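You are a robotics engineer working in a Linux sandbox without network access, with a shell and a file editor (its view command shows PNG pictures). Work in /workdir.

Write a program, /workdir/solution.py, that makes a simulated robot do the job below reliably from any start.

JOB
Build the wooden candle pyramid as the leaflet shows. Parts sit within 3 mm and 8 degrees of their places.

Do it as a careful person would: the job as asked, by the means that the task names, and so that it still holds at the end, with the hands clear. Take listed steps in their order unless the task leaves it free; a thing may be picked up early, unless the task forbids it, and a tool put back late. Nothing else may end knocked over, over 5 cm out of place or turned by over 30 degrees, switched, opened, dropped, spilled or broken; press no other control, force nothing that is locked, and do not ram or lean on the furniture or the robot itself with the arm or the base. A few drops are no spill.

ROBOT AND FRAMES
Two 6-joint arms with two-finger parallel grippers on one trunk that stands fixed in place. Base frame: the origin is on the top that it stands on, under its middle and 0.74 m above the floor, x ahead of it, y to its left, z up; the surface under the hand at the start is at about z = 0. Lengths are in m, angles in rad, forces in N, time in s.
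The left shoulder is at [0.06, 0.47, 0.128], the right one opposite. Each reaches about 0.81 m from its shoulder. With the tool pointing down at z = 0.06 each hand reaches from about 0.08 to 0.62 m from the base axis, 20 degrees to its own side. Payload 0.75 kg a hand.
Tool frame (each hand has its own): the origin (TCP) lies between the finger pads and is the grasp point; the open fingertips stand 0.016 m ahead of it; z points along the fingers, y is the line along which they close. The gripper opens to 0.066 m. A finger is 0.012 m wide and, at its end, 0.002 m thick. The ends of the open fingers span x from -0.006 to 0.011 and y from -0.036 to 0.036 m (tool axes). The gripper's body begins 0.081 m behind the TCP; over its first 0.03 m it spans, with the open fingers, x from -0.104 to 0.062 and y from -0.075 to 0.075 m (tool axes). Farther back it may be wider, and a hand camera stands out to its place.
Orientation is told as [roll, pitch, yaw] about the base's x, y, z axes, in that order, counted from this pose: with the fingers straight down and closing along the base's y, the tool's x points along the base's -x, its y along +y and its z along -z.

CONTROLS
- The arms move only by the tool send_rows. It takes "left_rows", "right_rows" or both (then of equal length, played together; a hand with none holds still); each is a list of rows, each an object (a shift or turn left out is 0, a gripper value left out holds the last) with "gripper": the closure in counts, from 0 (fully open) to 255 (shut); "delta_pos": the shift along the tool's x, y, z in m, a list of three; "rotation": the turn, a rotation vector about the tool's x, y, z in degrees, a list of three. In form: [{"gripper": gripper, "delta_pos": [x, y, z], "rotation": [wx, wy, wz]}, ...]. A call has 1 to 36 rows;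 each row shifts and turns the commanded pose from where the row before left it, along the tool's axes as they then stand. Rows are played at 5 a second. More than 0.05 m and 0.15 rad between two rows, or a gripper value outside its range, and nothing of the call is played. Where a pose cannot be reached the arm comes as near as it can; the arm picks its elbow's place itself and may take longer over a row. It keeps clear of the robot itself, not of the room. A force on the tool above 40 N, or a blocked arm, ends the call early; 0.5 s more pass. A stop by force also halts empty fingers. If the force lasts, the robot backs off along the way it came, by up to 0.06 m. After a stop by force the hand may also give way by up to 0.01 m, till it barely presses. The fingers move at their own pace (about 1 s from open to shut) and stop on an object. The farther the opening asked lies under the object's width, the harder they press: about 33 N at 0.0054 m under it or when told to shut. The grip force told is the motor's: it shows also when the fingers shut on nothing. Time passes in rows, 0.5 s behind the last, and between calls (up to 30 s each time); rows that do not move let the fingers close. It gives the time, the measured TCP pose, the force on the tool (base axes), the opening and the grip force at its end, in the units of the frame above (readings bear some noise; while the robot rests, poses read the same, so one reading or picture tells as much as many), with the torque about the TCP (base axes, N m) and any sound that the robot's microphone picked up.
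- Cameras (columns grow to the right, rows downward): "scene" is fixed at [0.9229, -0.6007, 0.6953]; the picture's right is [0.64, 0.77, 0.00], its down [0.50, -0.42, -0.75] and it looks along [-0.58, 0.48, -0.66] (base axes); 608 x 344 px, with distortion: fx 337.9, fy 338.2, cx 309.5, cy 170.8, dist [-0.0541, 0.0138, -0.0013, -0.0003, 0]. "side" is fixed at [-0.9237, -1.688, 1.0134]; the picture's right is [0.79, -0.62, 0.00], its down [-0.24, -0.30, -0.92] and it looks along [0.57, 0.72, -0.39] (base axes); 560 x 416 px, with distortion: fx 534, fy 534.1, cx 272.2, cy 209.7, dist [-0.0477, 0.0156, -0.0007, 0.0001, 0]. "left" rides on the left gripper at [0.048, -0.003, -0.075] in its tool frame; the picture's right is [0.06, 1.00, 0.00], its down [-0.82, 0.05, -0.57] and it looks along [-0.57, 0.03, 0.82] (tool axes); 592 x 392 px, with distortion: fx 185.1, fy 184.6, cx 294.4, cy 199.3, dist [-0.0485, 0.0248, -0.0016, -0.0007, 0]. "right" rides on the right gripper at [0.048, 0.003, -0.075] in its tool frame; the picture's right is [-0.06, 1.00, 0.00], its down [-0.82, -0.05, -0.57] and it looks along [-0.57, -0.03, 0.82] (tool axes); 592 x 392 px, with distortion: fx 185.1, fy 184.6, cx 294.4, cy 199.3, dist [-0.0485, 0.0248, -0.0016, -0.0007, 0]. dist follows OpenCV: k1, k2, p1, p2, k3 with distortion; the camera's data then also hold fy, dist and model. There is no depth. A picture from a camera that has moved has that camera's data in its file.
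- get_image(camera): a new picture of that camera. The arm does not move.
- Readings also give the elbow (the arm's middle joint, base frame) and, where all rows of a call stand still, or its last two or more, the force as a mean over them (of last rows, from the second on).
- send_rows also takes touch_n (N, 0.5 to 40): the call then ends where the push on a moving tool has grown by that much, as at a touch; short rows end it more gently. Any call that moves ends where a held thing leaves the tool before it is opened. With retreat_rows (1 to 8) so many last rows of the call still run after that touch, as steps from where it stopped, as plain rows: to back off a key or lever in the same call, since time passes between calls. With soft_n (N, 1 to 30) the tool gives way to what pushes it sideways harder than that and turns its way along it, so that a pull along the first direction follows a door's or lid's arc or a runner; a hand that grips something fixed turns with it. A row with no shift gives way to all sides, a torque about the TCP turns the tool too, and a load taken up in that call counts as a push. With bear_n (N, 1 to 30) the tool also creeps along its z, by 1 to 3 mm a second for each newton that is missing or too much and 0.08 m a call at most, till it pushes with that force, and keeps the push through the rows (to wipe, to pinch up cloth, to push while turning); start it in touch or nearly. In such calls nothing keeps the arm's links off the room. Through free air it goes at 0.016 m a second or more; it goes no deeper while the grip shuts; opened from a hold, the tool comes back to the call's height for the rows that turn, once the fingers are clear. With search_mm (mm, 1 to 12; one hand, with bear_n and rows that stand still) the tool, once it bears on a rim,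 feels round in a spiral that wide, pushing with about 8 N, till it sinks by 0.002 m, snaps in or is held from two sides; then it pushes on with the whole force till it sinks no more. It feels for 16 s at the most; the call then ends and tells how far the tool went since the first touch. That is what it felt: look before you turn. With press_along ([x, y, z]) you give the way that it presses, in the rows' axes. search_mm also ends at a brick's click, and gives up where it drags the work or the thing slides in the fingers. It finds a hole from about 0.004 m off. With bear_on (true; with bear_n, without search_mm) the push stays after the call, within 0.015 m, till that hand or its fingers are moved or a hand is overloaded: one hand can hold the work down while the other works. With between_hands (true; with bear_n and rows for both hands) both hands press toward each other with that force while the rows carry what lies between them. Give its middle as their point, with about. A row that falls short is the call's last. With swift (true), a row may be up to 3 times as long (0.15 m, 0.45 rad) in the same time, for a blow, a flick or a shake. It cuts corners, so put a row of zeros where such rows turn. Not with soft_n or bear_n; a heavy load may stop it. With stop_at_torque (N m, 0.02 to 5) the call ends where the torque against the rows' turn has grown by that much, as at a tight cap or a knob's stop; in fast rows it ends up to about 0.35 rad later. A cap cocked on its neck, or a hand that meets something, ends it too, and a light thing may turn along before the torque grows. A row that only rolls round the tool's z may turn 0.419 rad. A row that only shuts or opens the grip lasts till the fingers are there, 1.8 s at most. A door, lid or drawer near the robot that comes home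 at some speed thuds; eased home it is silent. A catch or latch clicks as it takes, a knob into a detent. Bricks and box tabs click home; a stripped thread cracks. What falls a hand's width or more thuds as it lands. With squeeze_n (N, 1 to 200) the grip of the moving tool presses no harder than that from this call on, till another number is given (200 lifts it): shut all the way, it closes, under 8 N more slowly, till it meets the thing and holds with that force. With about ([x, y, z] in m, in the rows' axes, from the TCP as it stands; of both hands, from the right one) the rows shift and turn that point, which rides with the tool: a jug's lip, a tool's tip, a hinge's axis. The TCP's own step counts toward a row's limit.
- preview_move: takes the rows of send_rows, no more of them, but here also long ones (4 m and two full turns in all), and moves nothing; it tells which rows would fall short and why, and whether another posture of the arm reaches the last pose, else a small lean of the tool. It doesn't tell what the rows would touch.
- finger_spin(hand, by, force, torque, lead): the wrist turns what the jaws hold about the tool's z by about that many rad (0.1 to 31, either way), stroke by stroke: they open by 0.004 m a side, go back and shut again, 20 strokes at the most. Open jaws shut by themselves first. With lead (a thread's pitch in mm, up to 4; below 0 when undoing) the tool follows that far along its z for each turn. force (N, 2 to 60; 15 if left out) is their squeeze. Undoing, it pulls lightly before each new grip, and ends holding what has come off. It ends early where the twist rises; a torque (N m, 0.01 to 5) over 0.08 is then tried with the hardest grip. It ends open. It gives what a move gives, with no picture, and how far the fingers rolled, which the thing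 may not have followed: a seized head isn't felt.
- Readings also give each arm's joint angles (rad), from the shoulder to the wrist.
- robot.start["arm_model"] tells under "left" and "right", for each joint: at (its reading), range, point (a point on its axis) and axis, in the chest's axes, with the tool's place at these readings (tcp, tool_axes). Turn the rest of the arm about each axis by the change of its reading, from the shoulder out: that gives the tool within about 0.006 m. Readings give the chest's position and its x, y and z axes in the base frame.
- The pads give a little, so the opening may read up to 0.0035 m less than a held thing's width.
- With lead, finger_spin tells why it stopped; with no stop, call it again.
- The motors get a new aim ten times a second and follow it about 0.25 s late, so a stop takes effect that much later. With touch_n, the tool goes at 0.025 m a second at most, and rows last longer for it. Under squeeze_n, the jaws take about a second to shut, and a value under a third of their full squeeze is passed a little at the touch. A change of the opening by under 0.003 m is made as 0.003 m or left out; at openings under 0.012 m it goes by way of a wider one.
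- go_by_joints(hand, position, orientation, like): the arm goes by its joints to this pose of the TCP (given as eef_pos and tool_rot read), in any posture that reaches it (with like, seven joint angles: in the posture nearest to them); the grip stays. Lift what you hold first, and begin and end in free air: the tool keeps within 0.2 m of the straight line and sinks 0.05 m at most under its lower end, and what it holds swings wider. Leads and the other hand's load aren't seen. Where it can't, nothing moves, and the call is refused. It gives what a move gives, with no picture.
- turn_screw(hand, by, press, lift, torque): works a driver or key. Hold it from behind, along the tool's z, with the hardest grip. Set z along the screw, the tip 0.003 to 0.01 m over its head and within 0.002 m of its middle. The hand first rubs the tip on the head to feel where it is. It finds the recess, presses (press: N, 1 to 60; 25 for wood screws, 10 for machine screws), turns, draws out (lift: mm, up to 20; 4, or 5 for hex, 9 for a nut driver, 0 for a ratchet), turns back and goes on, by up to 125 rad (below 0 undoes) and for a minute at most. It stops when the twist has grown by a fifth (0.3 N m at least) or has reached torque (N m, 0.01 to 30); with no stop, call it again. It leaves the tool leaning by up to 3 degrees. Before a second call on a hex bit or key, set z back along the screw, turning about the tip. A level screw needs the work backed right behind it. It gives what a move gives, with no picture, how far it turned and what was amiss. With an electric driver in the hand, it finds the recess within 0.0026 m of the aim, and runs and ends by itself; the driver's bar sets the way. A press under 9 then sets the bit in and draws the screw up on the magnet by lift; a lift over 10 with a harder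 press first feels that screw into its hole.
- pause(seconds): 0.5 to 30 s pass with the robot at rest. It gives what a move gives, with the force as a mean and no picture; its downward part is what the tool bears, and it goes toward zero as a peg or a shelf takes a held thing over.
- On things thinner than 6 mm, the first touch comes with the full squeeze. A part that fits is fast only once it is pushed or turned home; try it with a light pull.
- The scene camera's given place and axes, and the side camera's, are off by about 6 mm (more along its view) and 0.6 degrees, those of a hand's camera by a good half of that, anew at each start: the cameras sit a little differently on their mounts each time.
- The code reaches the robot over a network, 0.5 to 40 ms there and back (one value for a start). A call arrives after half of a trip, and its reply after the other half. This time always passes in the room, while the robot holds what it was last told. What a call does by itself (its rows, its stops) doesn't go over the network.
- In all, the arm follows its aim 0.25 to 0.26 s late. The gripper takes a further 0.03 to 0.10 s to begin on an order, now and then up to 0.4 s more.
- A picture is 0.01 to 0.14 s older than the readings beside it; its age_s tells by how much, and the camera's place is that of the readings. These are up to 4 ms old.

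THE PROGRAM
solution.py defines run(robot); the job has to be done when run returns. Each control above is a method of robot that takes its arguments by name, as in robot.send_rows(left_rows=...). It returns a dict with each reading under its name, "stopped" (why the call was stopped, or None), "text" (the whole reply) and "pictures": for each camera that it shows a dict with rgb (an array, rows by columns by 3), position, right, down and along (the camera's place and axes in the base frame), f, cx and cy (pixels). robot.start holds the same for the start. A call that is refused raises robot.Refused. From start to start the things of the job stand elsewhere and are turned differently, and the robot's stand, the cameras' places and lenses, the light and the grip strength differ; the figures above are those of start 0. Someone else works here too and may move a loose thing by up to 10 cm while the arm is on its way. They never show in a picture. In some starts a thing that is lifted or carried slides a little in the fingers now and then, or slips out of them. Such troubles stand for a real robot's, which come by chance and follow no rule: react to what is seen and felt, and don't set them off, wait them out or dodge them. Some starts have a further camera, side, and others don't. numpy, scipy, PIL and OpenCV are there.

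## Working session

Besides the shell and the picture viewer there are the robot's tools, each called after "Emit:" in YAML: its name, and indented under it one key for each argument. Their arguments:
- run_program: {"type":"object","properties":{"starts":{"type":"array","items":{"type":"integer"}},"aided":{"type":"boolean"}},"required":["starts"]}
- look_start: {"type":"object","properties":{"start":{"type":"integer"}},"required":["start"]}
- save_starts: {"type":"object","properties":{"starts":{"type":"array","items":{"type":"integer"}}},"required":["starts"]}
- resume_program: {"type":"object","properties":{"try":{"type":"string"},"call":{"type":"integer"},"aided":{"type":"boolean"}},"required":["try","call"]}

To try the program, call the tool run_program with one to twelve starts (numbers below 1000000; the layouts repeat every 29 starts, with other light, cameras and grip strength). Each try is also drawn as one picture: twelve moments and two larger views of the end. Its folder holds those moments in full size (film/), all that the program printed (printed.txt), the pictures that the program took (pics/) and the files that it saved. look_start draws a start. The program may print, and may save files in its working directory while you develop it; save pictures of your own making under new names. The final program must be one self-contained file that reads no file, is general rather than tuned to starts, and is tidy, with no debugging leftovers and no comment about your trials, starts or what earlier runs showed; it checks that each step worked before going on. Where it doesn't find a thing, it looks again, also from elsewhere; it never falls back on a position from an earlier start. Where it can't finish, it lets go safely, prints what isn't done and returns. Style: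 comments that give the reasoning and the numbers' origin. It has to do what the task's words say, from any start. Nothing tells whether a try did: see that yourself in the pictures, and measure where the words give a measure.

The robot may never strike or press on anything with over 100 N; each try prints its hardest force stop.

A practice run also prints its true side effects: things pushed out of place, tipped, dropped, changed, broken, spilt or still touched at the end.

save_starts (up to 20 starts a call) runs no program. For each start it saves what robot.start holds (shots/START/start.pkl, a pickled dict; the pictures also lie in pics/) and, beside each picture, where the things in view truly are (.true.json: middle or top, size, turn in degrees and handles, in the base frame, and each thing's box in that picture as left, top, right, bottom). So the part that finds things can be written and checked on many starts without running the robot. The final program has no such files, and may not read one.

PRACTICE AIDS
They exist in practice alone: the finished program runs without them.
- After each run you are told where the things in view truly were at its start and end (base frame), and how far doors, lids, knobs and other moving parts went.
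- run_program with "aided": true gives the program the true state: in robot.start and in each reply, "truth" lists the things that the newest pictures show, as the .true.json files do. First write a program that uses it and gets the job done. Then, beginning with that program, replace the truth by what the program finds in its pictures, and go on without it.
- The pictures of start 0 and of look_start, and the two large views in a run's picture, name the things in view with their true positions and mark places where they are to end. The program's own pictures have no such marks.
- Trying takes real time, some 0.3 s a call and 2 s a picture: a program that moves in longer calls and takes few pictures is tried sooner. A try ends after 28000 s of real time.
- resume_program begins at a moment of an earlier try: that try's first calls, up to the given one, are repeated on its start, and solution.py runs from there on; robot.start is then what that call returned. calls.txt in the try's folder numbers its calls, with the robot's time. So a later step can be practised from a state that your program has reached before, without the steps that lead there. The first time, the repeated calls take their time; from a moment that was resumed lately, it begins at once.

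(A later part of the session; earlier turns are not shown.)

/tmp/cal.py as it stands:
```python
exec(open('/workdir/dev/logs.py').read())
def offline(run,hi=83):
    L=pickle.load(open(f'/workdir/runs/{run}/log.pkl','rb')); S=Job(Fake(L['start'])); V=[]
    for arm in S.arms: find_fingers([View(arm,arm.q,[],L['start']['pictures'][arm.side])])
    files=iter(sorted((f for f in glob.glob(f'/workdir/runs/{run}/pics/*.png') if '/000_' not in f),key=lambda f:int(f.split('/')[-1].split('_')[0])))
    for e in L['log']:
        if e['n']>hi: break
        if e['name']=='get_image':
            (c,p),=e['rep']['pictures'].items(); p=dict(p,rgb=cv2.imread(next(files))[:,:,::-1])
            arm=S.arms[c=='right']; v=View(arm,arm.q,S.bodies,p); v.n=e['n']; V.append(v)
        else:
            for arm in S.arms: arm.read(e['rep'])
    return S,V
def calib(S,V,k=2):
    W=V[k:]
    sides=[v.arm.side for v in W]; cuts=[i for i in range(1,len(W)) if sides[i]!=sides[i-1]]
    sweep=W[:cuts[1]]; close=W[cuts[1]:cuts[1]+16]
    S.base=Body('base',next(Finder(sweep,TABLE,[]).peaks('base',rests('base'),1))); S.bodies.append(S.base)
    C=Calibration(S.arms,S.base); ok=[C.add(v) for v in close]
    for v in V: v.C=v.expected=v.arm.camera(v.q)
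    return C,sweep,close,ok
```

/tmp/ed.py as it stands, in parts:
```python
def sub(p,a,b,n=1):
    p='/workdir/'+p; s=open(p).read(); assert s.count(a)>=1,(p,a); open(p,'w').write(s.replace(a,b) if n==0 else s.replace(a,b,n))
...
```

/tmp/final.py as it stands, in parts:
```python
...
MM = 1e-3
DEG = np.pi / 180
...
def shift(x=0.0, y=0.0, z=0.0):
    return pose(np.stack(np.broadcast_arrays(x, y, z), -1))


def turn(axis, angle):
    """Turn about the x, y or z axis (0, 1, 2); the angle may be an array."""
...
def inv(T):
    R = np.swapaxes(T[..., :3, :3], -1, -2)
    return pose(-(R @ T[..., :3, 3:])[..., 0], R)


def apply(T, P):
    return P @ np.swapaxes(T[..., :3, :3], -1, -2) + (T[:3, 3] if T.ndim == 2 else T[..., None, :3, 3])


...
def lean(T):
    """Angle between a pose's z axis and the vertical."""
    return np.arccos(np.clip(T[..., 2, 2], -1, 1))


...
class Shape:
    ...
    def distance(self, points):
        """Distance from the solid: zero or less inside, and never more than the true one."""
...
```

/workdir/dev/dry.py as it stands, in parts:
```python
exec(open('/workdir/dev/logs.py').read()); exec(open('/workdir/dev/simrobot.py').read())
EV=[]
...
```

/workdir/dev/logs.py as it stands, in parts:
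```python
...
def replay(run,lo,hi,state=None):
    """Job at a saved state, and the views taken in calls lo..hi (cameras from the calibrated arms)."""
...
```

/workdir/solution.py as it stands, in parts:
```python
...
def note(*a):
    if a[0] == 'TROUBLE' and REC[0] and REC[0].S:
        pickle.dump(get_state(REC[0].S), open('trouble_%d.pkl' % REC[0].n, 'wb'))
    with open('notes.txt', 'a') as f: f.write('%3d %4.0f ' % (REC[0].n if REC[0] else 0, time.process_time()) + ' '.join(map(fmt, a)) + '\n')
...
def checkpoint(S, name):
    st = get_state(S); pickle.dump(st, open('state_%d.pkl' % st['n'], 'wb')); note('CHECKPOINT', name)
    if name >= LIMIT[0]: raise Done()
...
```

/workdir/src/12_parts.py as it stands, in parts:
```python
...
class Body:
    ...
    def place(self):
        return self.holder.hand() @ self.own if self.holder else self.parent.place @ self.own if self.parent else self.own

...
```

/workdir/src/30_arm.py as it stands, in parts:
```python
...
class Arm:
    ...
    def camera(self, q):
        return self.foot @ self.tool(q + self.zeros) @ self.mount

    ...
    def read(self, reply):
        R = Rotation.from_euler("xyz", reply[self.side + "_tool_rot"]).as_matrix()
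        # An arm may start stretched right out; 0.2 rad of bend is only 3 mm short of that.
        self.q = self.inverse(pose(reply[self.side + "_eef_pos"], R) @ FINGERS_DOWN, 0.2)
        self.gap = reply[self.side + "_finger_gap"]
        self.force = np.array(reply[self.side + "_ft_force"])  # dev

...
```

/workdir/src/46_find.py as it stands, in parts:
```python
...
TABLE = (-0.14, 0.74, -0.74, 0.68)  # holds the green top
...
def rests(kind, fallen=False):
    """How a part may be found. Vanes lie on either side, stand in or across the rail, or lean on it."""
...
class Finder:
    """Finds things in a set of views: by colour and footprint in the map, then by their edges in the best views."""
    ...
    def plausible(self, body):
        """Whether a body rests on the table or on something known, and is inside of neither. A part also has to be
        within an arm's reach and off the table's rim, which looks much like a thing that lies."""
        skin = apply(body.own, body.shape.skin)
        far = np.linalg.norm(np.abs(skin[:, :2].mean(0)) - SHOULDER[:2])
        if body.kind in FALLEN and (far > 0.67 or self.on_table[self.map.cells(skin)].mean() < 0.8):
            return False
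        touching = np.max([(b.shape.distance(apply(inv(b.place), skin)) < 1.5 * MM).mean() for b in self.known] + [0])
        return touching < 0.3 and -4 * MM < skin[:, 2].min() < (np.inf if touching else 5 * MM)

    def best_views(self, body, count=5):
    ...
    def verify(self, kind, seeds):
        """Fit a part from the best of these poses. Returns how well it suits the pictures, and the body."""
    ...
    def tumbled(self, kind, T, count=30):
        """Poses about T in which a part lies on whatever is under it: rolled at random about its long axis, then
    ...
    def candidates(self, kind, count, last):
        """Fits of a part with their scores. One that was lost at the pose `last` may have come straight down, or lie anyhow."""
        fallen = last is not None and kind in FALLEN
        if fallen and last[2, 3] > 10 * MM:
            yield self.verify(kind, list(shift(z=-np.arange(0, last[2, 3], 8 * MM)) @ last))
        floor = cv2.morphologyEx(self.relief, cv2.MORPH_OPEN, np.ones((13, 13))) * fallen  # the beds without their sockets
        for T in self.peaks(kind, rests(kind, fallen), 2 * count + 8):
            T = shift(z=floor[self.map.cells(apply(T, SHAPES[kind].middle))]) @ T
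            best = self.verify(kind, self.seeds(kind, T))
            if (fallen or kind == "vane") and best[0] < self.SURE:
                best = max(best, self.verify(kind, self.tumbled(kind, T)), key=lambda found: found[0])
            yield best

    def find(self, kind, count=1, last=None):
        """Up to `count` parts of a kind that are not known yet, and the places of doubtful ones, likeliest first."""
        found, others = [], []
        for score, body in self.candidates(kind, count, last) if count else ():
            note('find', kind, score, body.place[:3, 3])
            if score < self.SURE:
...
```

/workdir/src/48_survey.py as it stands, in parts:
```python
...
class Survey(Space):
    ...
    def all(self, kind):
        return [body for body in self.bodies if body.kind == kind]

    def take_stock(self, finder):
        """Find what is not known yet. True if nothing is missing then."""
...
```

```bash
cd /workdir && cat > /tmp/t38.py <<'E'
exec(open('/workdir/dev/logs.py').read())
import time
S,V=replay('054_start191',0,82)
vs=S.all('vane'); b=min(vs,key=lambda b:np.linalg.norm(b.place[:3,3]-[0.487,-0.258,0.027]))
rail=S.all('rail')[0]
for v in V:
    v.C=v.expected=v.arm.camera(v.q)
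F=Finder(V,TABLE,[x for x in S.bodies if x is not b])
def info(body):
    skin=apply(body.own,body.shape.skin); d=rail.shape.distance(apply(inv(rail.place),skin))
    return '%.2f %.2f %.2f min %.1f z %.1f'%((d<1.5*MM).mean(),(d<0).mean(),(d<-1.5*MM).mean(),d.min()*1000,skin[:,2].min()*1000)
print(info(b), rail.place[:3,3])
P0=F.plausible; F.plausible=lambda b:True
for rep in range(2):
  for y in range(-125,126,25):
    seeds=[rail.place@shift(x*MM,y*MM)@turn(2,(a+way)*DEG)@rest for x in (10,25) for a in (-18,0,18) for way in (0,180) for rest in rests('vane')[2:]]
    s,body=F.verify('vane',seeds)
    print(y,'%.2f'%s,P0(body),(apply(inv(rail.place)@body.place,body.shape.middle)*1000).round(0),info(body))
for r in rests('vane'): print((apply(r,b.shape.middle)*1000).round(0), round(np.degrees(lean(r))))
E
python3 /tmp/t38.py; grep -n "find vane" runs/054_start191/printed.txt 2>/dev/null | head -3; ls -d */054_start191 054_start191 2>/dev/null
```

```text
0.04 0.00 0.00 min 0.2 z 10.7 [ 0.43 -0.23  0.  ]
-125 0.72 False [  -1. -134.   30.] 0.21 0.14 0.08 min -8.4 z -6.1
-100 0.55 False [   7. -106.   16.] 0.40 0.35 0.28 min -8.8 z -19.1
-75 0.51 False [  0. -78.  30.] 0.25 0.19 0.14 min -8.0 z -5.6
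-50 0.51 False [ 30. -39.  19.] 0.35 0.31 0.23 min -8.9 z 3.2
-25 1.56 False [ 20. -18.  28.] 0.00 0.00 0.00 min 1.5 z 12.6
0 1.51 True [ 20. -18.  29.] 0.00 0.00 0.00 min 1.5 z 12.9
25 0.57 True [ 7.  5. 40.] 0.02 0.01 0.00 min -0.6 z 14.0
50 0.14 False [33. 49. 18.] 0.39 0.33 0.28 min -9.0 z 4.0
75 0.48 False [15. 83. 26.] 0.09 0.07 0.04 min -5.8 z -6.6
100 0.88 False [ 26. 113.  10.] 0.61 0.57 0.46 min -8.9 z -1.1
125 1.46 False [ 40. 124.  26.] 0.19 0.11 0.10 min -8.9 z 10.2
-125 0.73 False [   1. -130.   32.] 0.19 0.15 0.08 min -8.5 z -4.3
-100 0.46 False [   9. -104.   19.] 0.34 0.28 0.22 min -8.7 z -13.4
-75 0.51 False [ 10. -65.  21.] 0.30 0.25 0.20 min -8.9 z -15.8
-50 0.68 False [ 23. -36.  15.] 0.56 0.50 0.39 min -8.6 z 0.4
-25 1.54 True [ 20. -18.  28.] 0.01 0.00 0.00 min 1.3 z 12.3
0 1.41 False [ 20. -18.  29.] 0.00 0.00 0.00 min 1.8 z 12.9
25 0.54 True [10. 17. 32.] 0.12 0.07 0.05 min -5.0 z -1.2
50 0.16 False [36. 45. 18.] 0.51 0.47 0.40 min -9.0 z 10.7
75 0.47 False [15. 83. 26.] 0.08 0.06 0.04 min -5.5 z -6.1
100 0.76 False [ 36. 114.  16.] 0.42 0.37 0.33 min -9.0 z 3.0
125 1.51 False [ 40. 124.  27.] 0.19 0.11 0.10 min -8.7 z 10.4
[ 0.  0. 11.] 85
[ 0.  0. 12.] 90
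[ 0.  0. 32.] 20
[ 0.  0. 11.] 12
[ 0.  0. 26.] 0
runs/054_start191
```

```bash
cd /workdir && cat /tmp/ed.py | head -20; python3 - <<'E'
exec(open('/tmp/ed.py').read())
sub('src/46_find.py','''        touching = np.max([(b.shape.distance(apply(inv(b.place), skin)) < 1.5 * MM).mean() for b in self.known] + [0])
        return touching < 0.3 and -4 * MM < skin[:, 2].min() < (np.inf if touching else 5 * MM)
''','''        gaps = np.array([b.shape.distance(apply(inv(b.place), skin)) for b in self.known] + [np.ones(len(skin))])
        borne = gaps.min() < 3.5 * MM  # two fits, each good to about 1.5 mm
        return (gaps < 1.5 * MM).mean(1).max() < 0.3 and -4 * MM < skin[:, 2].min() < (np.inf if borne else 5 * MM)
''')
sub('src/46_find.py','''                best = max(best, self.verify(kind, self.tumbled(kind, T)), key=lambda found: found[0])
            yield best
''','''                best = max(best, self.verify(kind, self.tumbled(kind, T)), key=lambda found: found[0])
            yield best
        # A vane that lies across the rail has no footprint to speak of, as both are of much the same wood.
        for rail in [body for body in self.known if body.kind == "rail" and kind == "vane"]:
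            for y in range(-125, 126, 25):
                yield self.verify(kind, [rail.place @ shift(18 * MM, y * MM) @ turn(2, degrees * DEG) @ rest
                                         for degrees in (-18, 0, 18, 162, 180, 198) for rest in rests(kind)[2:]])
''')
E
./cfg x 0 99; cat > /tmp/t39.py <<'E'
exec(open('/tmp/cal.py').read())
import time
for run in sys.argv[1:]:
    S,V=offline(run); C,sweep,close,ok=calib(S,V); t=time.time()
    S.find=lambda finder,kind,count=1,last=None: finder.find(kind,count,last)[0]
    F=Finder(sweep+close,TABLE,S.bodies)
    done=S.take_stock(F); t1=time.time()
    sc=[s for s,b in F.candidates('vane',1,None)]
    print(run,done,len(S.all('vane')),'%.0fs %.0fs'%(t1-t,time.time()-t1),'extra: peaks max %.2f rail'%max(sc[:-11]),np.round(sc[-11:],2),flush=True)
E
(timeout 500 python3 /tmp/t39.py 054_start191 054_start187 054_start188 054_start189 2>&1 | grep -v "^find\|^rows\|^confirm" > /tmp/o1.txt &) ; timeout 500 python3 /tmp/t39.py 054_start190 054_start192 054_start193 054_start194 2>&1 | grep "^054\|Error\|Traceback"; sleep 20; grep "^054\|Error\|Traceback" /tmp/o1.txt
```

```text
def sub(p,a,b,n=1):
    p='/workdir/'+p; s=open(p).read(); assert s.count(a)>=1,(p,a); open(p,'w').write(s.replace(a,b) if n==0 else s.replace(a,b,n))
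def between(p,a,b,new):
    p='/workdir/'+p; s=open(p).read(); i=s.index(a); j=s.index(b,i) if b else len(s); open(p,'w').write(s[:i]+new+s[j:])
def app(p,t): open('/workdir/'+p,'a').write(t)
054_start190 False 6 42s 43s extra: peaks max 0.77 rail [0.   0.   0.   0.   0.   0.48 0.67 0.74 0.   0.6  0.  ]
054_start192 True 6 36s 42s extra: peaks max 0.77 rail [0. 0. 0. 0. 0. 0. 0. 0. 0. 0. 0.]
054_start193 True 6 37s 45s extra: peaks max 0.84 rail [0.   0.68 0.   0.72 0.   0.   0.   0.57 0.   0.   0.  ]
054_start194 True 6 86s 48s extra: peaks max 0.67 rail [0.   0.   0.   0.   0.   0.61 0.   0.81 0.   0.   0.  ]
054_start191 True 6 80s 47s extra: peaks max 0.74 rail [0.   0.   0.   0.58 0.   0.   0.   0.   0.   0.   0.  ]
054_start187 True 6 35s 48s extra: peaks max 1.01 rail [0.   0.28 0.   0.   0.   0.   0.   0.68 0.   0.   0.  ]
054_start188 True 6 38s 47s extra: peaks max 1.07 rail [0.   0.63 0.   0.85 0.   0.78 0.42 0.34 0.29 0.   0.  ]
054_start189 True 6 37s 48s extra: peaks max 0.99 rail [0.   0.58 0.   0.   0.   0.   0.   0.   0.   0.71 0.  ]
```

```bash
cd /workdir && grep -n "closer\|TROUBLE" runs/054_start190/printed.txt | head -5; grep "^.\{0,12\}find" runs/054_start190/printed.txt | head -30 | cut -c1-70; ./final && ./save ctx13 && wc -l solution.py && grep -c "note(\|checkpoint(" solution.py
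```

```text
undefined set() lines 2516 longest 135 over 140: 0
2516 solution.py
0
```

```bash
cd /workdir && head -c 1800 runs/054_start190/printed.txt; echo; cat > /tmp/t40.py <<'E'
exec(open('/tmp/cal.py').read())
for run in sys.argv[1:]:
    S,V=offline(run); C,sweep,close,ok=calib(S,V)
    def find(finder,kind,count=1,last=None):
        f,d=finder.find(kind,count,last)
        if len(f)<count: print('MISSING',kind,len(f),np.round(d,2))
        return f
    S.find=find
    print('RES',S.take_stock(Finder(sweep+close,TABLE,S.bodies)))
E
./cfg x 0 99; python3 /tmp/t40.py 054_start190 2>&1 | tail -40 | cut -c1-120; ./final
```

```text
Trying again: the rack is not where it was.
real 2126 pics 265 moves 1384 cpu 248 calls 1108 MB 424

MISSING hub 0 [[ 0.64 -0.35  0.02]
 [ 0.64 -0.35  0.02]
 [ 0.64 -0.35  0.02]]
RES False
undefined set() lines 2516 longest 135 over 140: 0
```

Emit:
run_program:
  starts: [195,196,197,198,199,200,201,202,203,204]

```text
start 195: the program ran to its end; ended at 1829 s after 986 calls; force stops 0; side effects: none; picture: runs/055_start195/film.png
truly, at the start (base frame, m): pyramid base middle [0.275, 0.023, 0.016], turned -88.0 degrees; wooden pillar middle [0.414, 0.388, 0.069], turned -108.0 degrees; red candle middle [0.357, 0.407, 0.043], turned -108.0 degrees; wooden pillar middle [0.396, 0.331, 0.069], turned -108.0 degrees; red candle middle [0.339, 0.35, 0.043], turned -108.0 degrees; wooden pillar middle [0.377, 0.274, 0.069], turned -108.0 degrees; red candle middle [0.32, 0.293, 0.043], turned -108.0 degrees; pyramid turntable middle [0.217, 0.272, 0.075], turned 78.0 degrees; little fir tree middle [0.26, 0.165, 0.026], turned -164.0 degrees; little snowman middle [0.477, 0.337, 0.026], turned -34.0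 degrees; little bell middle [0.242, 0.411, 0.024], turned 41.0 degrees; three-armed yoke middle [0.082, -0.291, 0.007], turned 10.0 degrees; vane hub middle [0.243, -0.441, 0.024], turned 165.0 degrees; wooden vane middle [0.4, -0.125, 0.026], turned 0.0 degrees; wooden vane middle [0.4, -0.175, 0.026], turned 0.0 degrees; wooden vane middle [0.531, -0.246, 0.011], turned 67.0 degrees
truly, at the end (base frame, m): pyramid base middle [0.275, 0.023, 0.016], turned -88.0 degrees; wooden pillar middle [0.244, -0.037, 0.079], turned 168.0 degrees; red candle middle [0.319, -0.048, 0.053], turned -162.0 degrees; wooden pillar middle [0.343, 0.025, 0.079], turned -118.0 degrees; red candle middle [0.192, 0.019, 0.053], turned -88.0 degrees; wooden pillar middle [0.24, 0.08, 0.079], turned -133.0 degrees; red candle middle [0.315, 0.095, 0.053], turned 165.0 degrees; pyramid turntable middle [0.275, 0.023, 0.093], turned 32.0 degrees; little fir tree middle [0.291, -0.003, 0.06], turned -13.0 degrees; little snowman middle [0.289, 0.05, 0.06], turned 14.0 degrees; little bell middle [0.245, 0.022, 0.058], turned -92.0 degrees; three-armed yoke middle [0.268, 0.009, 0.131], turned 152.0 degrees; vane hub middle [0.275, 0.023, 0.176], turned -29.0 degrees; wooden vane middle [0.274, 0.084, 0.189], turned 91.0 degrees; wooden vane middle [0.223, -0.009, 0.189], turned -149.0 degrees; wooden vane middle [0.328, 0.055, 0.189], turned 31.0 degrees
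The pyramid is built.

start 196: the program ran to its end; ended at 1757 s after 993 calls; force stops 0; side effects: none; picture: runs/055_start196/film.png
truly, at the start (base frame, m): pyramid base middle [0.352, 0.081, 0.016], turned -95.0 degrees; wooden pillar middle [0.47, 0.43, 0.069], turned -90.0 degrees; red candle middle [0.41, 0.43, 0.043], turned -90.0 degrees; wooden pillar middle [0.47, 0.37, 0.069], turned -90.0 degrees; red candle middle [0.41, 0.37, 0.043], turned -90.0 degrees; wooden pillar middle [0.47, 0.31, 0.069], turned -90.0 degrees; red candle middle [0.41, 0.31, 0.043], turned -90.0 degrees; pyramid turntable middle [0.569, 0.463, 0.075], turned -63.0 degrees; little fir tree middle [0.182, 0.192, 0.026], turned -152.0 degrees; little snowman middle [0.326, 0.348, 0.026], turned -120.0 degrees; little bell middle [0.132, 0.29, 0.024], turned -149.0 degrees; three-armed yoke middle [0.301, -0.135, 0.007], turned -90.0 degrees; vane hub middle [0.211, -0.412, 0.024], turned -58.0 degrees; wooden vane middle [0.603, -0.218, 0.011], turned -25.0 degrees; wooden vane middle [0.432, -0.139, 0.027], turned 150.0 degrees; wooden vane middle [0.313, -0.355, 0.011], turned -175.0 degrees
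truly, at the end (base frame, m): pyramid base middle [0.352, 0.081, 0.016], turned -95.0 degrees; wooden pillar middle [0.323, 0.142, 0.079], turned -140.0 degrees; red candle middle [0.269, 0.087, 0.053], turned -95.0 degrees; wooden pillar middle [0.313, 0.024, 0.079], turned -80.0 degrees; red candle middle [0.399, 0.149, 0.053], turned 160.0 degrees; wooden pillar middle [0.42, 0.075, 0.079], turned -111.0 degrees; red candle middle [0.387, 0.006, 0.053], turned -94.0 degrees; pyramid turntable middle [0.352, 0.081, 0.093], turned -95.0 degrees; little fir tree middle [0.364, 0.054, 0.06], turned -68.0 degrees; little snowman middle [0.37, 0.105, 0.06], turned 83.0 degrees; little bell middle [0.322, 0.084, 0.058], turned 160.0 degrees; three-armed yoke middle [0.367, 0.078, 0.131], turned -95.0 degrees; vane hub middle [0.352, 0.081, 0.176], turned -154.0 degrees; wooden vane middle [0.301, 0.115, 0.189], turned 146.0 degrees; wooden vane middle [0.296, 0.054, 0.189], turned -154.0 degrees; wooden vane middle [0.402, 0.046, 0.189], turned -34.0 degrees
The pyramid is built.

start 197: the program ran to its end; ended at 1759 s after 980 calls; force stops 0; side effects: none; picture: runs/055_start197/film.png
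truly, at the start (base frame, m): pyramid base middle [0.297, 0.041, 0.016], turned -89.0 degrees; wooden pillar middle [0.474, 0.389, 0.069], turned -91.0 degrees; red candle middle [0.414, 0.39, 0.043], turned -91.0 degrees; wooden pillar middle [0.474, 0.329, 0.069], turned -91.0 degrees; red candle middle [0.414, 0.33, 0.043], turned -91.0 degrees; wooden pillar middle [0.473, 0.269, 0.069], turned -91.0 degrees; red candle middle [0.413, 0.27, 0.043], turned -91.0 degrees; pyramid turntable middle [0.295, 0.239, 0.075], turned 86.0 degrees; little fir tree middle [0.357, 0.331, 0.026], turned 64.0 degrees; little snowman middle [0.165, 0.333, 0.026], turned 142.0 degrees; little bell middle [0.208, 0.415, 0.024], turned -96.0 degrees; three-armed yoke middle [0.273, -0.184, 0.007], turned -89.0 degrees; vane hub middle [0.267, -0.325, 0.024], turned 149.0 degrees; wooden vane middle [0.568, -0.223, 0.011], turned -134.0 degrees; wooden vane middle [0.435, -0.149, 0.028], turned 150.0 degrees; wooden vane middle [0.353, -0.5, 0.011], turned -31.0 degrees
truly, at the end (base frame, m): pyramid base middle [0.297, 0.041, 0.016], turned -89.0 degrees; wooden pillar middle [0.262, 0.099, 0.079], turned -149.0 degrees; red candle middle [0.337, 0.113, 0.053], turned 164.0 degrees; wooden pillar middle [0.364, 0.042, 0.079], turned -105.0 degrees; red candle middle [0.214, 0.04, 0.053], turned -74.0 degrees; wooden pillar middle [0.264, -0.019, 0.079], turned -166.0 degrees; red candle middle [0.339, -0.03, 0.053], turned -164.0 degrees; pyramid turntable middle [0.297, 0.041, 0.093], turned 32.0 degrees; little fir tree middle [0.312, 0.015, 0.06], turned 176.0 degrees; little snowman middle [0.311, 0.067, 0.06], turned -82.0 degrees; little bell middle [0.266, 0.04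, 0.058], turned 100.0 degrees; three-armed yoke middle [0.289, 0.054, 0.131], turned 31.0 degrees; vane hub middle [0.297, 0.041, 0.176], turned 33.0 degrees; wooden vane middle [0.351, 0.013, 0.189], turned -27.0 degrees; wooden vane middle [0.242, 0.069, 0.189], turned 153.0 degrees; wooden vane middle [0.295, 0.103, 0.189], turned 91.0 degrees
The pyramid is built.

start 198: the program ran to its end; ended at 1805 s after 1008 calls; force stops 0; side effects: none; picture: runs/055_start198/film.png
truly, at the start (base frame, m): pyramid base middle [0.369, 0.085, 0.016], turned -92.0 degrees; wooden pillar middle [0.404, 0.454, 0.069], turned -77.0 degrees; red candle middle [0.346, 0.44, 0.043], turned -77.0 degrees; wooden pillar middle [0.418, 0.395, 0.069], turned -77.0 degrees; red candle middle [0.36, 0.382, 0.043], turned -77.0 degrees; wooden pillar middle [0.432, 0.337, 0.069], turned -77.0 degrees; red candle middle [0.373, 0.323, 0.043], turned -77.0 degrees; pyramid turntable middle [0.23, 0.535, 0.075], turned -144.0 degrees; little fir tree middle [0.165, 0.219, 0.026], turned 130.0 degrees; little snowman middle [0.275, 0.436, 0.026], turned 132.0 degrees; little bell middle [0.473, 0.529, 0.024], turned -147.0 degrees; three-armed yoke middle [0.295, -0.12, 0.007], turned -97.0 degrees; vane hub middle [0.436, -0.408, 0.024], turned 126.0 degrees; wooden vane middle [0.45, -0.075, 0.026], turned 0.0 degrees; wooden vane middle [0.1, -0.05, 0.011], turned -76.0 degrees; wooden vane middle [0.56, -0.245, 0.011], turned 20.0 degrees
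truly, at the end (base frame, m): pyramid base middle [0.369, 0.085, 0.016], turned -92.0 degrees; wooden pillar middle [0.337, 0.145, 0.079], turned -122.0 degrees; red candle middle [0.285, 0.088, 0.053], turned -48.0 degrees; wooden pillar middle [0.332, 0.027, 0.079], turned -151.0 degrees; red candle middle [0.413, 0.155, 0.053], turned 178.0 degrees; wooden pillar middle [0.437, 0.082, 0.079], turned -77.0 degrees; red candle middle [0.407, 0.012, 0.053], turned -77.0 degrees; pyramid turntable middle [0.368, 0.085, 0.093], turned -92.0 degrees; little fir tree middle [0.383, 0.059, 0.06], turned 140.0 degrees; little snowman middle [0.384, 0.111, 0.06], turned -19.0 degrees; little bell middle [0.339, 0.086, 0.058], turned -89.0 degrees; three-armed yoke middle [0.385, 0.084, 0.131], turned -92.0 degrees; vane hub middle [0.368, 0.085, 0.176], turned 28.0 degrees; wooden vane middle [0.42, 0.053, 0.189], turned -32.0 degrees; wooden vane middle [0.371, 0.147, 0.189], turned 88.0 degrees; wooden vane middle [0.423, 0.114, 0.189], turned 28.0 degrees
The pyramid is built.

start 199: the program ran to its end; ended at 2018 s after 1089 calls; force stops 0; side effects: none; picture: runs/055_start199/film.png
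truly, at the start (base frame, m): pyramid base middle [0.394, 0.022, 0.016], turned 92.0 degrees; wooden pillar middle [0.416, 0.387, 0.069], turned -85.0 degrees; red candle middle [0.356, 0.382, 0.043], turned -85.0 degrees; wooden pillar middle [0.42, 0.327, 0.069], turned -85.0 degrees; red candle middle [0.361, 0.322, 0.043], turned -85.0 degrees; wooden pillar middle [0.425, 0.267, 0.069], turned -85.0 degrees; red candle middle [0.365, 0.262, 0.043], turned -85.0 degrees; pyramid turntable middle [0.576, 0.4, 0.075], turned 165.0 degrees; little fir tree middle [0.302, 0.442, 0.026], turned 167.0 degrees; little snowman middle [0.224, 0.243, 0.026], turned 54.0 degrees; little bell middle [0.294, 0.319, 0.024], turned -103.0 degrees; three-armed yoke middle [0.301, -0.185, 0.007], turned -90.0 degrees; vane hub middle [0.19, -0.356, 0.024], turned 112.0 degrees; wooden vane middle [0.154, 0.028, 0.011], turned 21.0 degrees; wooden vane middle [0.603, -0.233, 0.011], turned -29.0 degrees; wooden vane middle [0.428, -0.148, 0.027], turned -127.0 degrees
truly, at the end (base frame, m): pyramid base middle [0.394, 0.022, 0.016], turned 92.0 degrees; wooden pillar middle [0.326, 0.02, 0.079], turned -135.0 degrees; red candle middle [0.349, 0.093, 0.053], turned -133.0 degrees; wooden pillar middle [0.425, 0.083, 0.079], turned -133.0 degrees; red candle middle [0.355, -0.051, 0.053], turned -133.0 degrees; wooden pillar middle [0.43, -0.035, 0.079], turned -88.0 degrees; red candle middle [0.476, 0.026, 0.053], turned 123.0 degrees; pyramid turntable middle [0.394, 0.022, 0.093], turned 94.0 degrees; little fir tree middle [0.378, 0.047, 0.06], turned -130.0 degrees; little snowman middle [0.381, -0.005, 0.06], turned 73.0 degrees; little bell middle [0.424, 0.024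, 0.058], turned 80.0 degrees; three-armed yoke middle [0.401, 0.035, 0.131], turned -28.0 degrees; vane hub middle [0.393, 0.022, 0.176], turned 33.0 degrees; wooden vane middle [0.339, 0.05, 0.189], turned 153.0 degrees; wooden vane middle [0.445, 0.056, 0.189], turned 33.0 degrees; wooden vane middle [0.342, -0.011, 0.189], turned -148.0 degrees
Trying again: the vane is not where it was.
The pyramid is built.

start 200: the program ran to its end; ended at 1778 s after 1002 calls; force stops 0; side effects: none; picture: runs/055_start200/film.png
truly, at the start (base frame, m): pyramid base middle [0.333, 0.019, 0.016], turned -90.0 degrees; wooden pillar middle [0.431, 0.395, 0.069], turned -105.0 degrees; red candle middle [0.373, 0.411, 0.043], turned -105.0 degrees; wooden pillar middle [0.415, 0.338, 0.069], turned -105.0 degrees; red candle middle [0.357, 0.353, 0.043], turned -105.0 degrees; wooden pillar middle [0.399, 0.28, 0.069], turned -105.0 degrees; red candle middle [0.341, 0.296, 0.043], turned -105.0 degrees; pyramid turntable middle [0.144, 0.217, 0.075], turned -51.0 degrees; little fir tree middle [0.529, 0.428, 0.026], turned -119.0 degrees; little snowman middle [0.28, 0.242, 0.026], turned 0.0 degrees; little bell middle [0.278, 0.332, 0.024], turned 115.0 degrees; three-armed yoke middle [0.301, -0.185, 0.007], turned -90.0 degrees; vane hub middle [0.203, -0.362, 0.024], turned -1.0 degrees; wooden vane middle [0.45, -0.125, 0.026], turned 0.0 degrees; wooden vane middle [0.533, -0.183, 0.011], turned 122.0 degrees; wooden vane middle [0.382, -0.42, 0.012], turned 26.0 degrees
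truly, at the end (base frame, m): pyramid base middle [0.333, 0.019, 0.016], turned -90.0 degrees; wooden pillar middle [0.401, 0.019, 0.079], turned -120.0 degrees; red candle middle [0.375, -0.053, 0.053], turned -120.0 degrees; wooden pillar middle [0.298, -0.04, 0.079], turned -180.0 degrees; red candle middle [0.375, 0.091, 0.053], turned 150.0 degrees; wooden pillar middle [0.299, 0.078, 0.079], turned -135.0 degrees; red candle middle [0.249, 0.019, 0.053], turned -74.0 degrees; pyramid turntable middle [0.333, 0.019, 0.093], turned 29.0 degrees; little fir tree middle [0.348, -0.007, 0.06], turned 30.0 degrees; little snowman middle [0.349, 0.045, 0.06], turned -123.0 degrees; little bell middle [0.303, 0.019, 0.058], turned 54.0 degrees; three-armed yoke middle [0.324, 0.006, 0.131], turned 150.0 degrees; vane hub middle [0.333, 0.019, 0.176], turned -89.0 degrees; wooden vane middle [0.332, 0.08, 0.189], turned 91.0 degrees; wooden vane middle [0.386, -0.011, 0.189], turned -29.0 degrees; wooden vane middle [0.385, 0.05, 0.189], turned 31.0 degrees
The pyramid is built.

start 201: the program ran to its end; ended at 1923 s after 1042 calls; force stops 0; side effects: none; picture: runs/055_start201/film.png
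truly, at the start (base frame, m): pyramid base middle [0.338, -0.084, 0.016], turned -92.0 degrees; wooden pillar middle [0.47, 0.28, 0.069], turned -90.0 degrees; red candle middle [0.41, 0.28, 0.043], turned -90.0 degrees; wooden pillar middle [0.47, 0.22, 0.069], turned -90.0 degrees; red candle middle [0.41, 0.22, 0.043], turned -90.0 degrees; wooden pillar middle [0.47, 0.16, 0.069], turned -90.0 degrees; red candle middle [0.41, 0.16, 0.043], turned -90.0 degrees; pyramid turntable middle [0.166, 0.114, 0.075], turned -12.0 degrees; little fir tree middle [0.431, 0.343, 0.026], turned 80.0 degrees; little snowman middle [0.231, 0.35, 0.026], turned -64.0 degrees; little bell middle [0.321, 0.28, 0.024], turned -40.0 degrees; three-armed yoke middle [0.301, -0.285, 0.007], turned -90.0 degrees; vane hub middle [0.306, -0.422, 0.024], turned 107.0 degrees; wooden vane middle [0.1, -0.063, 0.011], turned 114.0 degrees; wooden vane middle [0.197, -0.269, 0.011], turned 42.0 degrees; wooden vane middle [0.438, -0.358, 0.021], turned -163.0 degrees
truly, at the end (base frame, m): pyramid base middle [0.338, -0.084, 0.016], turned -92.0 degrees; wooden pillar middle [0.306, -0.025, 0.079], turned -121.0 degrees; red candle middle [0.382, -0.014, 0.053], turned -136.0 degrees; wooden pillar middle [0.406, -0.087, 0.079], turned -92.0 degrees; red candle middle [0.255, -0.081, 0.053], turned -92.0 degrees; wooden pillar middle [0.302, -0.142, 0.079], turned -32.0 degrees; red candle middle [0.377, -0.158, 0.053], turned -31.0 degrees; pyramid turntable middle [0.338, -0.085, 0.093], turned -91.0 degrees; little fir tree middle [0.352, -0.111, 0.06], turned 21.0 degrees; little snowman middle [0.353, -0.059, 0.06], turned -51.0 degrees; little bell middle [0.307, -0.084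, 0.058], turned -145.0 degrees; three-armed yoke middle [0.331, -0.071, 0.131], turned 28.0 degrees; vane hub middle [0.338, -0.085, 0.176], turned -32.0 degrees; wooden vane middle [0.39, -0.117, 0.189], turned -32.0 degrees; wooden vane middle [0.336, -0.146, 0.189], turned -92.0 degrees; wooden vane middle [0.286, -0.052, 0.189], turned 148.0 degrees
The pyramid is built.

start 202: the program ran to its end; ended at 1807 s after 993 calls; force stops 0; side effects: none; picture: runs/055_start202/film.png
truly, at the start (base frame, m): pyramid base middle [0.311, 0.084, 0.016], turned 89.0 degrees; wooden pillar middle [0.379, 0.469, 0.069], turned -84.0 degrees; red candle middle [0.319, 0.463, 0.043], turned -84.0 degrees; wooden pillar middle [0.385, 0.41, 0.069], turned -84.0 degrees; red candle middle [0.325, 0.404, 0.043], turned -84.0 degrees; wooden pillar middle [0.391, 0.35, 0.069], turned -84.0 degrees; red candle middle [0.331, 0.344, 0.043], turned -84.0 degrees; pyramid turntable middle [0.05, 0.254, 0.075], turned -75.0 degrees; little fir tree middle [0.309, 0.228, 0.026], turned -69.0 degrees; little snowman middle [0.254, 0.493, 0.026], turned -47.0 degrees; little bell middle [0.253, 0.339, 0.024], turned 80.0 degrees; three-armed yoke middle [0.185, -0.174, 0.007], turned 79.0 degrees; vane hub middle [0.151, -0.321, 0.024], turned -65.0 degrees; wooden vane middle [0.399, -0.455, 0.011], turned -77.0 degrees; wooden vane middle [0.4, -0.125, 0.026], turned 0.0 degrees; wooden vane middle [0.529, -0.192, 0.011], turned -25.0 degrees
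truly, at the end (base frame, m): pyramid base middle [0.311, 0.084, 0.016], turned 89.0 degrees; wooden pillar middle [0.243, 0.085, 0.079], turned -136.0 degrees; red candle middle [0.27, 0.156, 0.053], turned -60.0 degrees; wooden pillar middle [0.345, 0.143, 0.079], turned -138.0 degrees; red candle middle [0.269, 0.012, 0.053], turned -179.0 degrees; wooden pillar middle [0.344, 0.025, 0.079], turned -106.0 degrees; red candle middle [0.394, 0.083, 0.053], turned -61.0 degrees; pyramid turntable middle [0.311, 0.084, 0.093], turned -30.0 degrees; little fir tree middle [0.297, 0.11, 0.06], turned 158.0 degrees; little snowman middle [0.297, 0.058, 0.06], turned 56.0 degrees; little bell middle [0.341, 0.084, 0.058], turned -141.0 degrees; three-armed yoke middle [0.319, 0.071, 0.131], turned -151.0 degrees; vane hub middle [0.312, 0.084, 0.176], turned 29.0 degrees; wooden vane middle [0.312, 0.145, 0.189], turned 89.0 degrees; wooden vane middle [0.365, 0.113, 0.189], turned 29.0 degrees; wooden vane middle [0.364, 0.053, 0.189], turned -31.0 degrees
The pyramid is built.

start 203: the program ran to its end; ended at 1891 s after 1021 calls; force stops 0; side effects: none; picture: runs/055_start203/film.png
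truly, at the start (base frame, m): pyramid base middle [0.336, 0.025, 0.016], turned -92.0 degrees; wooden pillar middle [0.383, 0.437, 0.069], turned -55.0 degrees; red candle middle [0.333, 0.403, 0.043], turned -55.0 degrees; wooden pillar middle [0.417, 0.387, 0.069], turned -55.0 degrees; red candle middle [0.367, 0.353, 0.043], turned -55.0 degrees; wooden pillar middle [0.451, 0.338, 0.069], turned -55.0 degrees; red candle middle [0.401, 0.304, 0.043], turned -55.0 degrees; pyramid turntable middle [0.055, 0.179, 0.075], turned -84.0 degrees; little fir tree middle [0.468, 0.21, 0.026], turned 101.0 degrees; little snowman middle [0.169, 0.22, 0.026], turned -24.0 degrees; little bell middle [0.088, 0.264, 0.024], turned 156.0 degrees; three-armed yoke middle [0.3, -0.179, 0.007], turned -89.0 degrees; vane hub middle [0.228, -0.411, 0.024], turned -108.0 degrees; wooden vane middle [0.45, -0.125, 0.026], turned 0.0 degrees; wooden vane middle [0.56, -0.209, 0.011], turned -40.0 degrees; wooden vane middle [0.591, -0.29, 0.011], turned -24.0 degrees
truly, at the end (base frame, m): pyramid base middle [0.336, 0.025, 0.016], turned -92.0 degrees; wooden pillar middle [0.305, 0.085, 0.079], turned -107.0 degrees; red candle middle [0.253, 0.028, 0.053], turned -77.0 degrees; wooden pillar middle [0.301, -0.033, 0.079], turned -137.0 degrees; red candle middle [0.381, 0.095, 0.053], turned -137.0 degrees; wooden pillar middle [0.404, 0.022, 0.079], turned -77.0 degrees; red candle middle [0.375, -0.049, 0.053], turned 102.0 degrees; pyramid turntable middle [0.337, 0.025, 0.093], turned -91.0 degrees; little fir tree middle [0.351, -0.002, 0.06], turned -125.0 degrees; little snowman middle [0.353, 0.05, 0.06], turned -10.0 degrees; little bell middle [0.306, 0.025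, 0.058], turned 63.0 degrees; three-armed yoke middle [0.329, 0.012, 0.131], turned 148.0 degrees; vane hub middle [0.336, 0.025, 0.176], turned 27.0 degrees; wooden vane middle [0.391, 0.053, 0.189], turned 27.0 degrees; wooden vane middle [0.285, 0.058, 0.189], turned 148.0 degrees; wooden vane middle [0.388, -0.008, 0.189], turned -33.0 degrees
Trying again: the hub is not where it was.
The pyramid is built.

start 204: the program ran to its end; ended at 1883 s after 1018 calls; force stops 0; side effects: none; picture: runs/055_start204/film.png
truly, at the start (base frame, m): pyramid base middle [0.316, 0.066, 0.016], turned -94.0 degrees; wooden pillar middle [0.395, 0.457, 0.069], turned -86.0 degrees; red candle middle [0.335, 0.452, 0.043], turned -86.0 degrees; wooden pillar middle [0.399, 0.397, 0.069], turned -86.0 degrees; red candle middle [0.34, 0.392, 0.043], turned -86.0 degrees; wooden pillar middle [0.404, 0.337, 0.069], turned -86.0 degrees; red candle middle [0.344, 0.333, 0.043], turned -86.0 degrees; pyramid turntable middle [0.09, 0.294, 0.075], turned 97.0 degrees; little fir tree middle [0.161, 0.146, 0.026], turned 7.0 degrees; little snowman middle [0.25, 0.244, 0.026], turned 76.0 degrees; little bell middle [0.26, 0.547, 0.024], turned -142.0 degrees; three-armed yoke middle [0.251, -0.135, 0.007], turned -90.0 degrees; vane hub middle [0.17, -0.351, 0.024], turned 69.0 degrees; wooden vane middle [0.147, -0.072, 0.011], turned 40.0 degrees; wooden vane middle [-0.014, -0.094, 0.011], turned 163.0 degrees; wooden vane middle [0.293, -0.359, 0.011], turned 102.0 degrees
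truly, at the end (base frame, m): pyramid base middle [0.316, 0.066, 0.016], turned -94.0 degrees; wooden pillar middle [0.286, 0.127, 0.079], turned -139.0 degrees; red candle middle [0.233, 0.072, 0.053], turned -19.0 degrees; wooden pillar middle [0.278, 0.01, 0.079], turned -169.0 degrees; red candle middle [0.362, 0.135, 0.053], turned -124.0 degrees; wooden pillar middle [0.384, 0.062, 0.079], turned -94.0 degrees; red candle middle [0.352, -0.009, 0.053], turned -169.0 degrees; pyramid turntable middle [0.316, 0.067, 0.093], turned -94.0 degrees; little fir tree middle [0.329, 0.04, 0.06], turned 105.0 degrees; little snowman middle [0.333, 0.092, 0.06], turned 161.0 degrees; little bell middle [0.286, 0.068, 0.058], turned 78.0 degrees; three-armed yoke middle [0.332, 0.066, 0.131], turned -94.0 degrees; vane hub middle [0.316, 0.067, 0.176], turned -94.0 degrees; wooden vane middle [0.312, 0.006, 0.189], turned -94.0 degrees; wooden vane middle [0.265, 0.101, 0.189], turned 146.0 degrees; wooden vane middle [0.371, 0.094, 0.189], turned 27.0 degrees
The pyramid is built.
```

```bash
cd /workdir && cp solution.py final_055.py && ./ends 055; cat ends | head -30; ls runs/055_start195 runs/055_start195/film
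```

```text
#!/usr/bin/env python3
# ends RUN -> v/a.png: the pyramid in the last large scene view of each try
import sys,glob,cv2,numpy as np,re
ims=[]
for d in sorted(glob.glob(f'/workdir/runs/{sys.argv[1]}_start*')):
    im=cv2.imread(sorted(glob.glob(d+'/film/*'))[-1]); h,w=im.shape[:2]
    b,g,r=im.astype(int).transpose(2,0,1); red=((r>120)&(g<0.42*r)&(b<0.45*r)).astype(np.float32); red[:,:w//4]=0; red[:,3*w//4:]=0; red[int(h*.8):]=0
    red*=cv2.blur(((g>r+12)&(g>b+3)).astype(np.float32),(w//6,w//6))>0.25
    y,x=np.unravel_index(cv2.GaussianBlur(red,(0,0),w/40).argmax(),red.shape); s=int(w*0.11)
    c=cv2.resize(cv2.getRectSubPix(im,(2*s,2*s),(float(x),float(y-s*0.25))),(320,320),interpolation=cv2.INTER_CUBIC)
    cv2.putText(c,d.split('start')[-1],(4,18),0,0.6,(255,255,255),2); ims.append(c)
while len(ims)%5: ims.append(ims[0]*0)
cv2.imwrite('/workdir/v/a.png',np.vstack([np.hstack(ims[i:i+5]) for i in range(0,len(ims),5)]))
runs/055_start195:
calls.txt
film
film.png
pics
printed.txt
solution.py

runs/055_start195/film:
00_0s.png
01_46s.png
02_88s.png
03_184s.png
04_297s.png
05_417s.png
06_652s.png
07_853s.png
08_1052s.png
09_1304s.png
10_1534s.png
11_1829s.png
```

View /workdir/v/a.png

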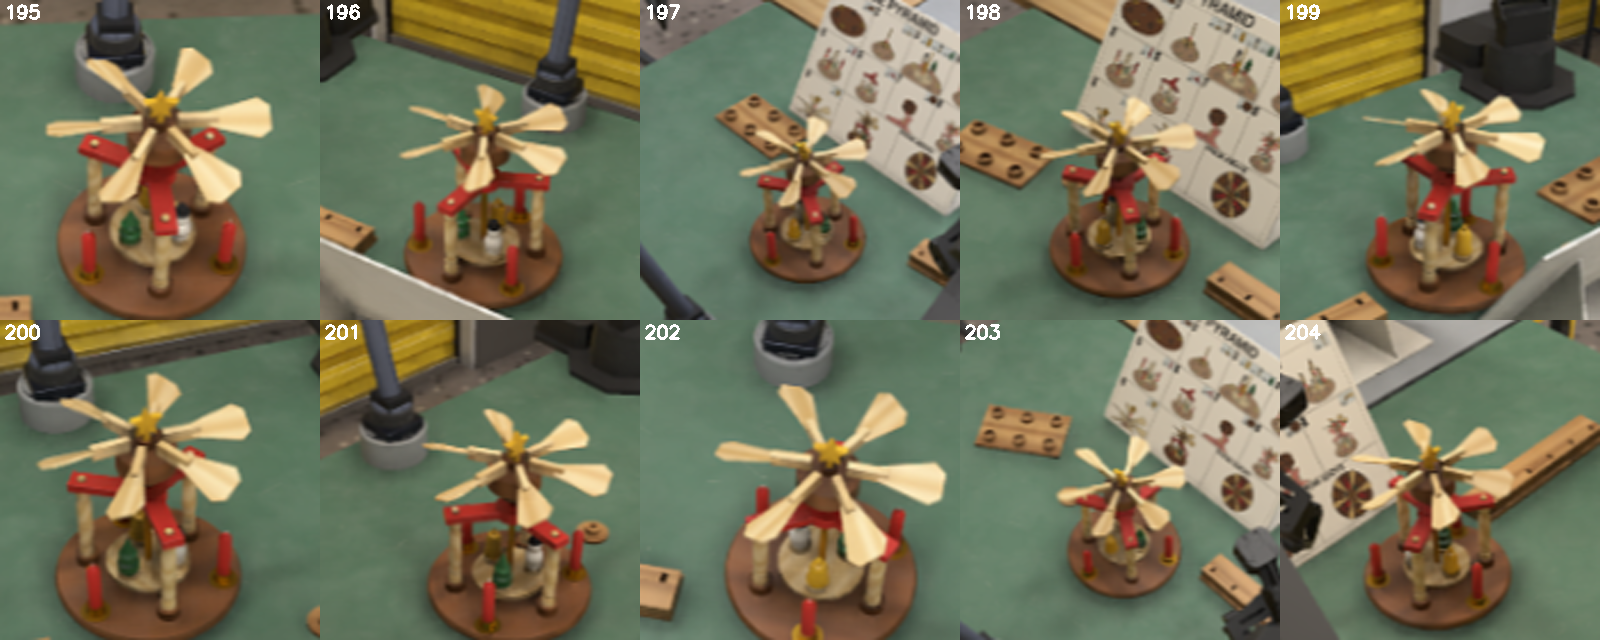

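```bash
cd /workdir && cmp solution.py runs/055_start204/solution.py && echo same; grep -n -i "open(\|pickle\|truth\|start [0-9]\|trial\|debug\|\.load(" solution.py | head; head -3 runs/055_start199/calls.txt | cut -c1-250; for r in runs/055_start*; do echo $r $(grep -c -i "thud\|left the\|slip" $r/calls.txt); done; sed -n 1,30p solution.py
```

```text
same
1 0.8 s go_by_joints
2 1.5 s go_by_joints
3 4.5 s send_rows
runs/055_start195 0
runs/055_start196 0
runs/055_start197 0
runs/055_start198 0
runs/055_start199 0
runs/055_start200 0
runs/055_start201 0
runs/055_start202 0
runs/055_start203 0
runs/055_start204 0
"""Builds the wooden candle pyramid with two soft arms and their hand cameras.

The readings are some degrees off, and the holes leave under a millimetre. So each thing is modelled as a solid whose
edges are fitted to the pictures. The arms are calibrated on the pyramid's base, and each part is then measured against
its seat by both cameras: before it goes in, on its way down, and after the fingers have let go. Whatever is not where
it was is sought anew, and the work goes on from the first step of the leaflet that isn't done.

Lengths are in m and angles in rad, unless mm or degrees are named."""
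import functools
import itertools
import os

for _pool in ("OPENBLAS_NUM_THREADS", "OMP_NUM_THREADS"):
    os.environ.setdefault(_pool, "1")  # the matrices here are small; threads only cost time

import cv2
import numpy as np
from scipy.spatial import ConvexHull, cKDTree
from scipy.spatial.transform import Rotation

cv2.setNumThreads(1)
MM = 1e-3
DEG = np.pi / 180
UP = np.array([0.0, 0.0, 1.0])


class Trouble(Exception):
    """A step did not work out; the message says which."""
```

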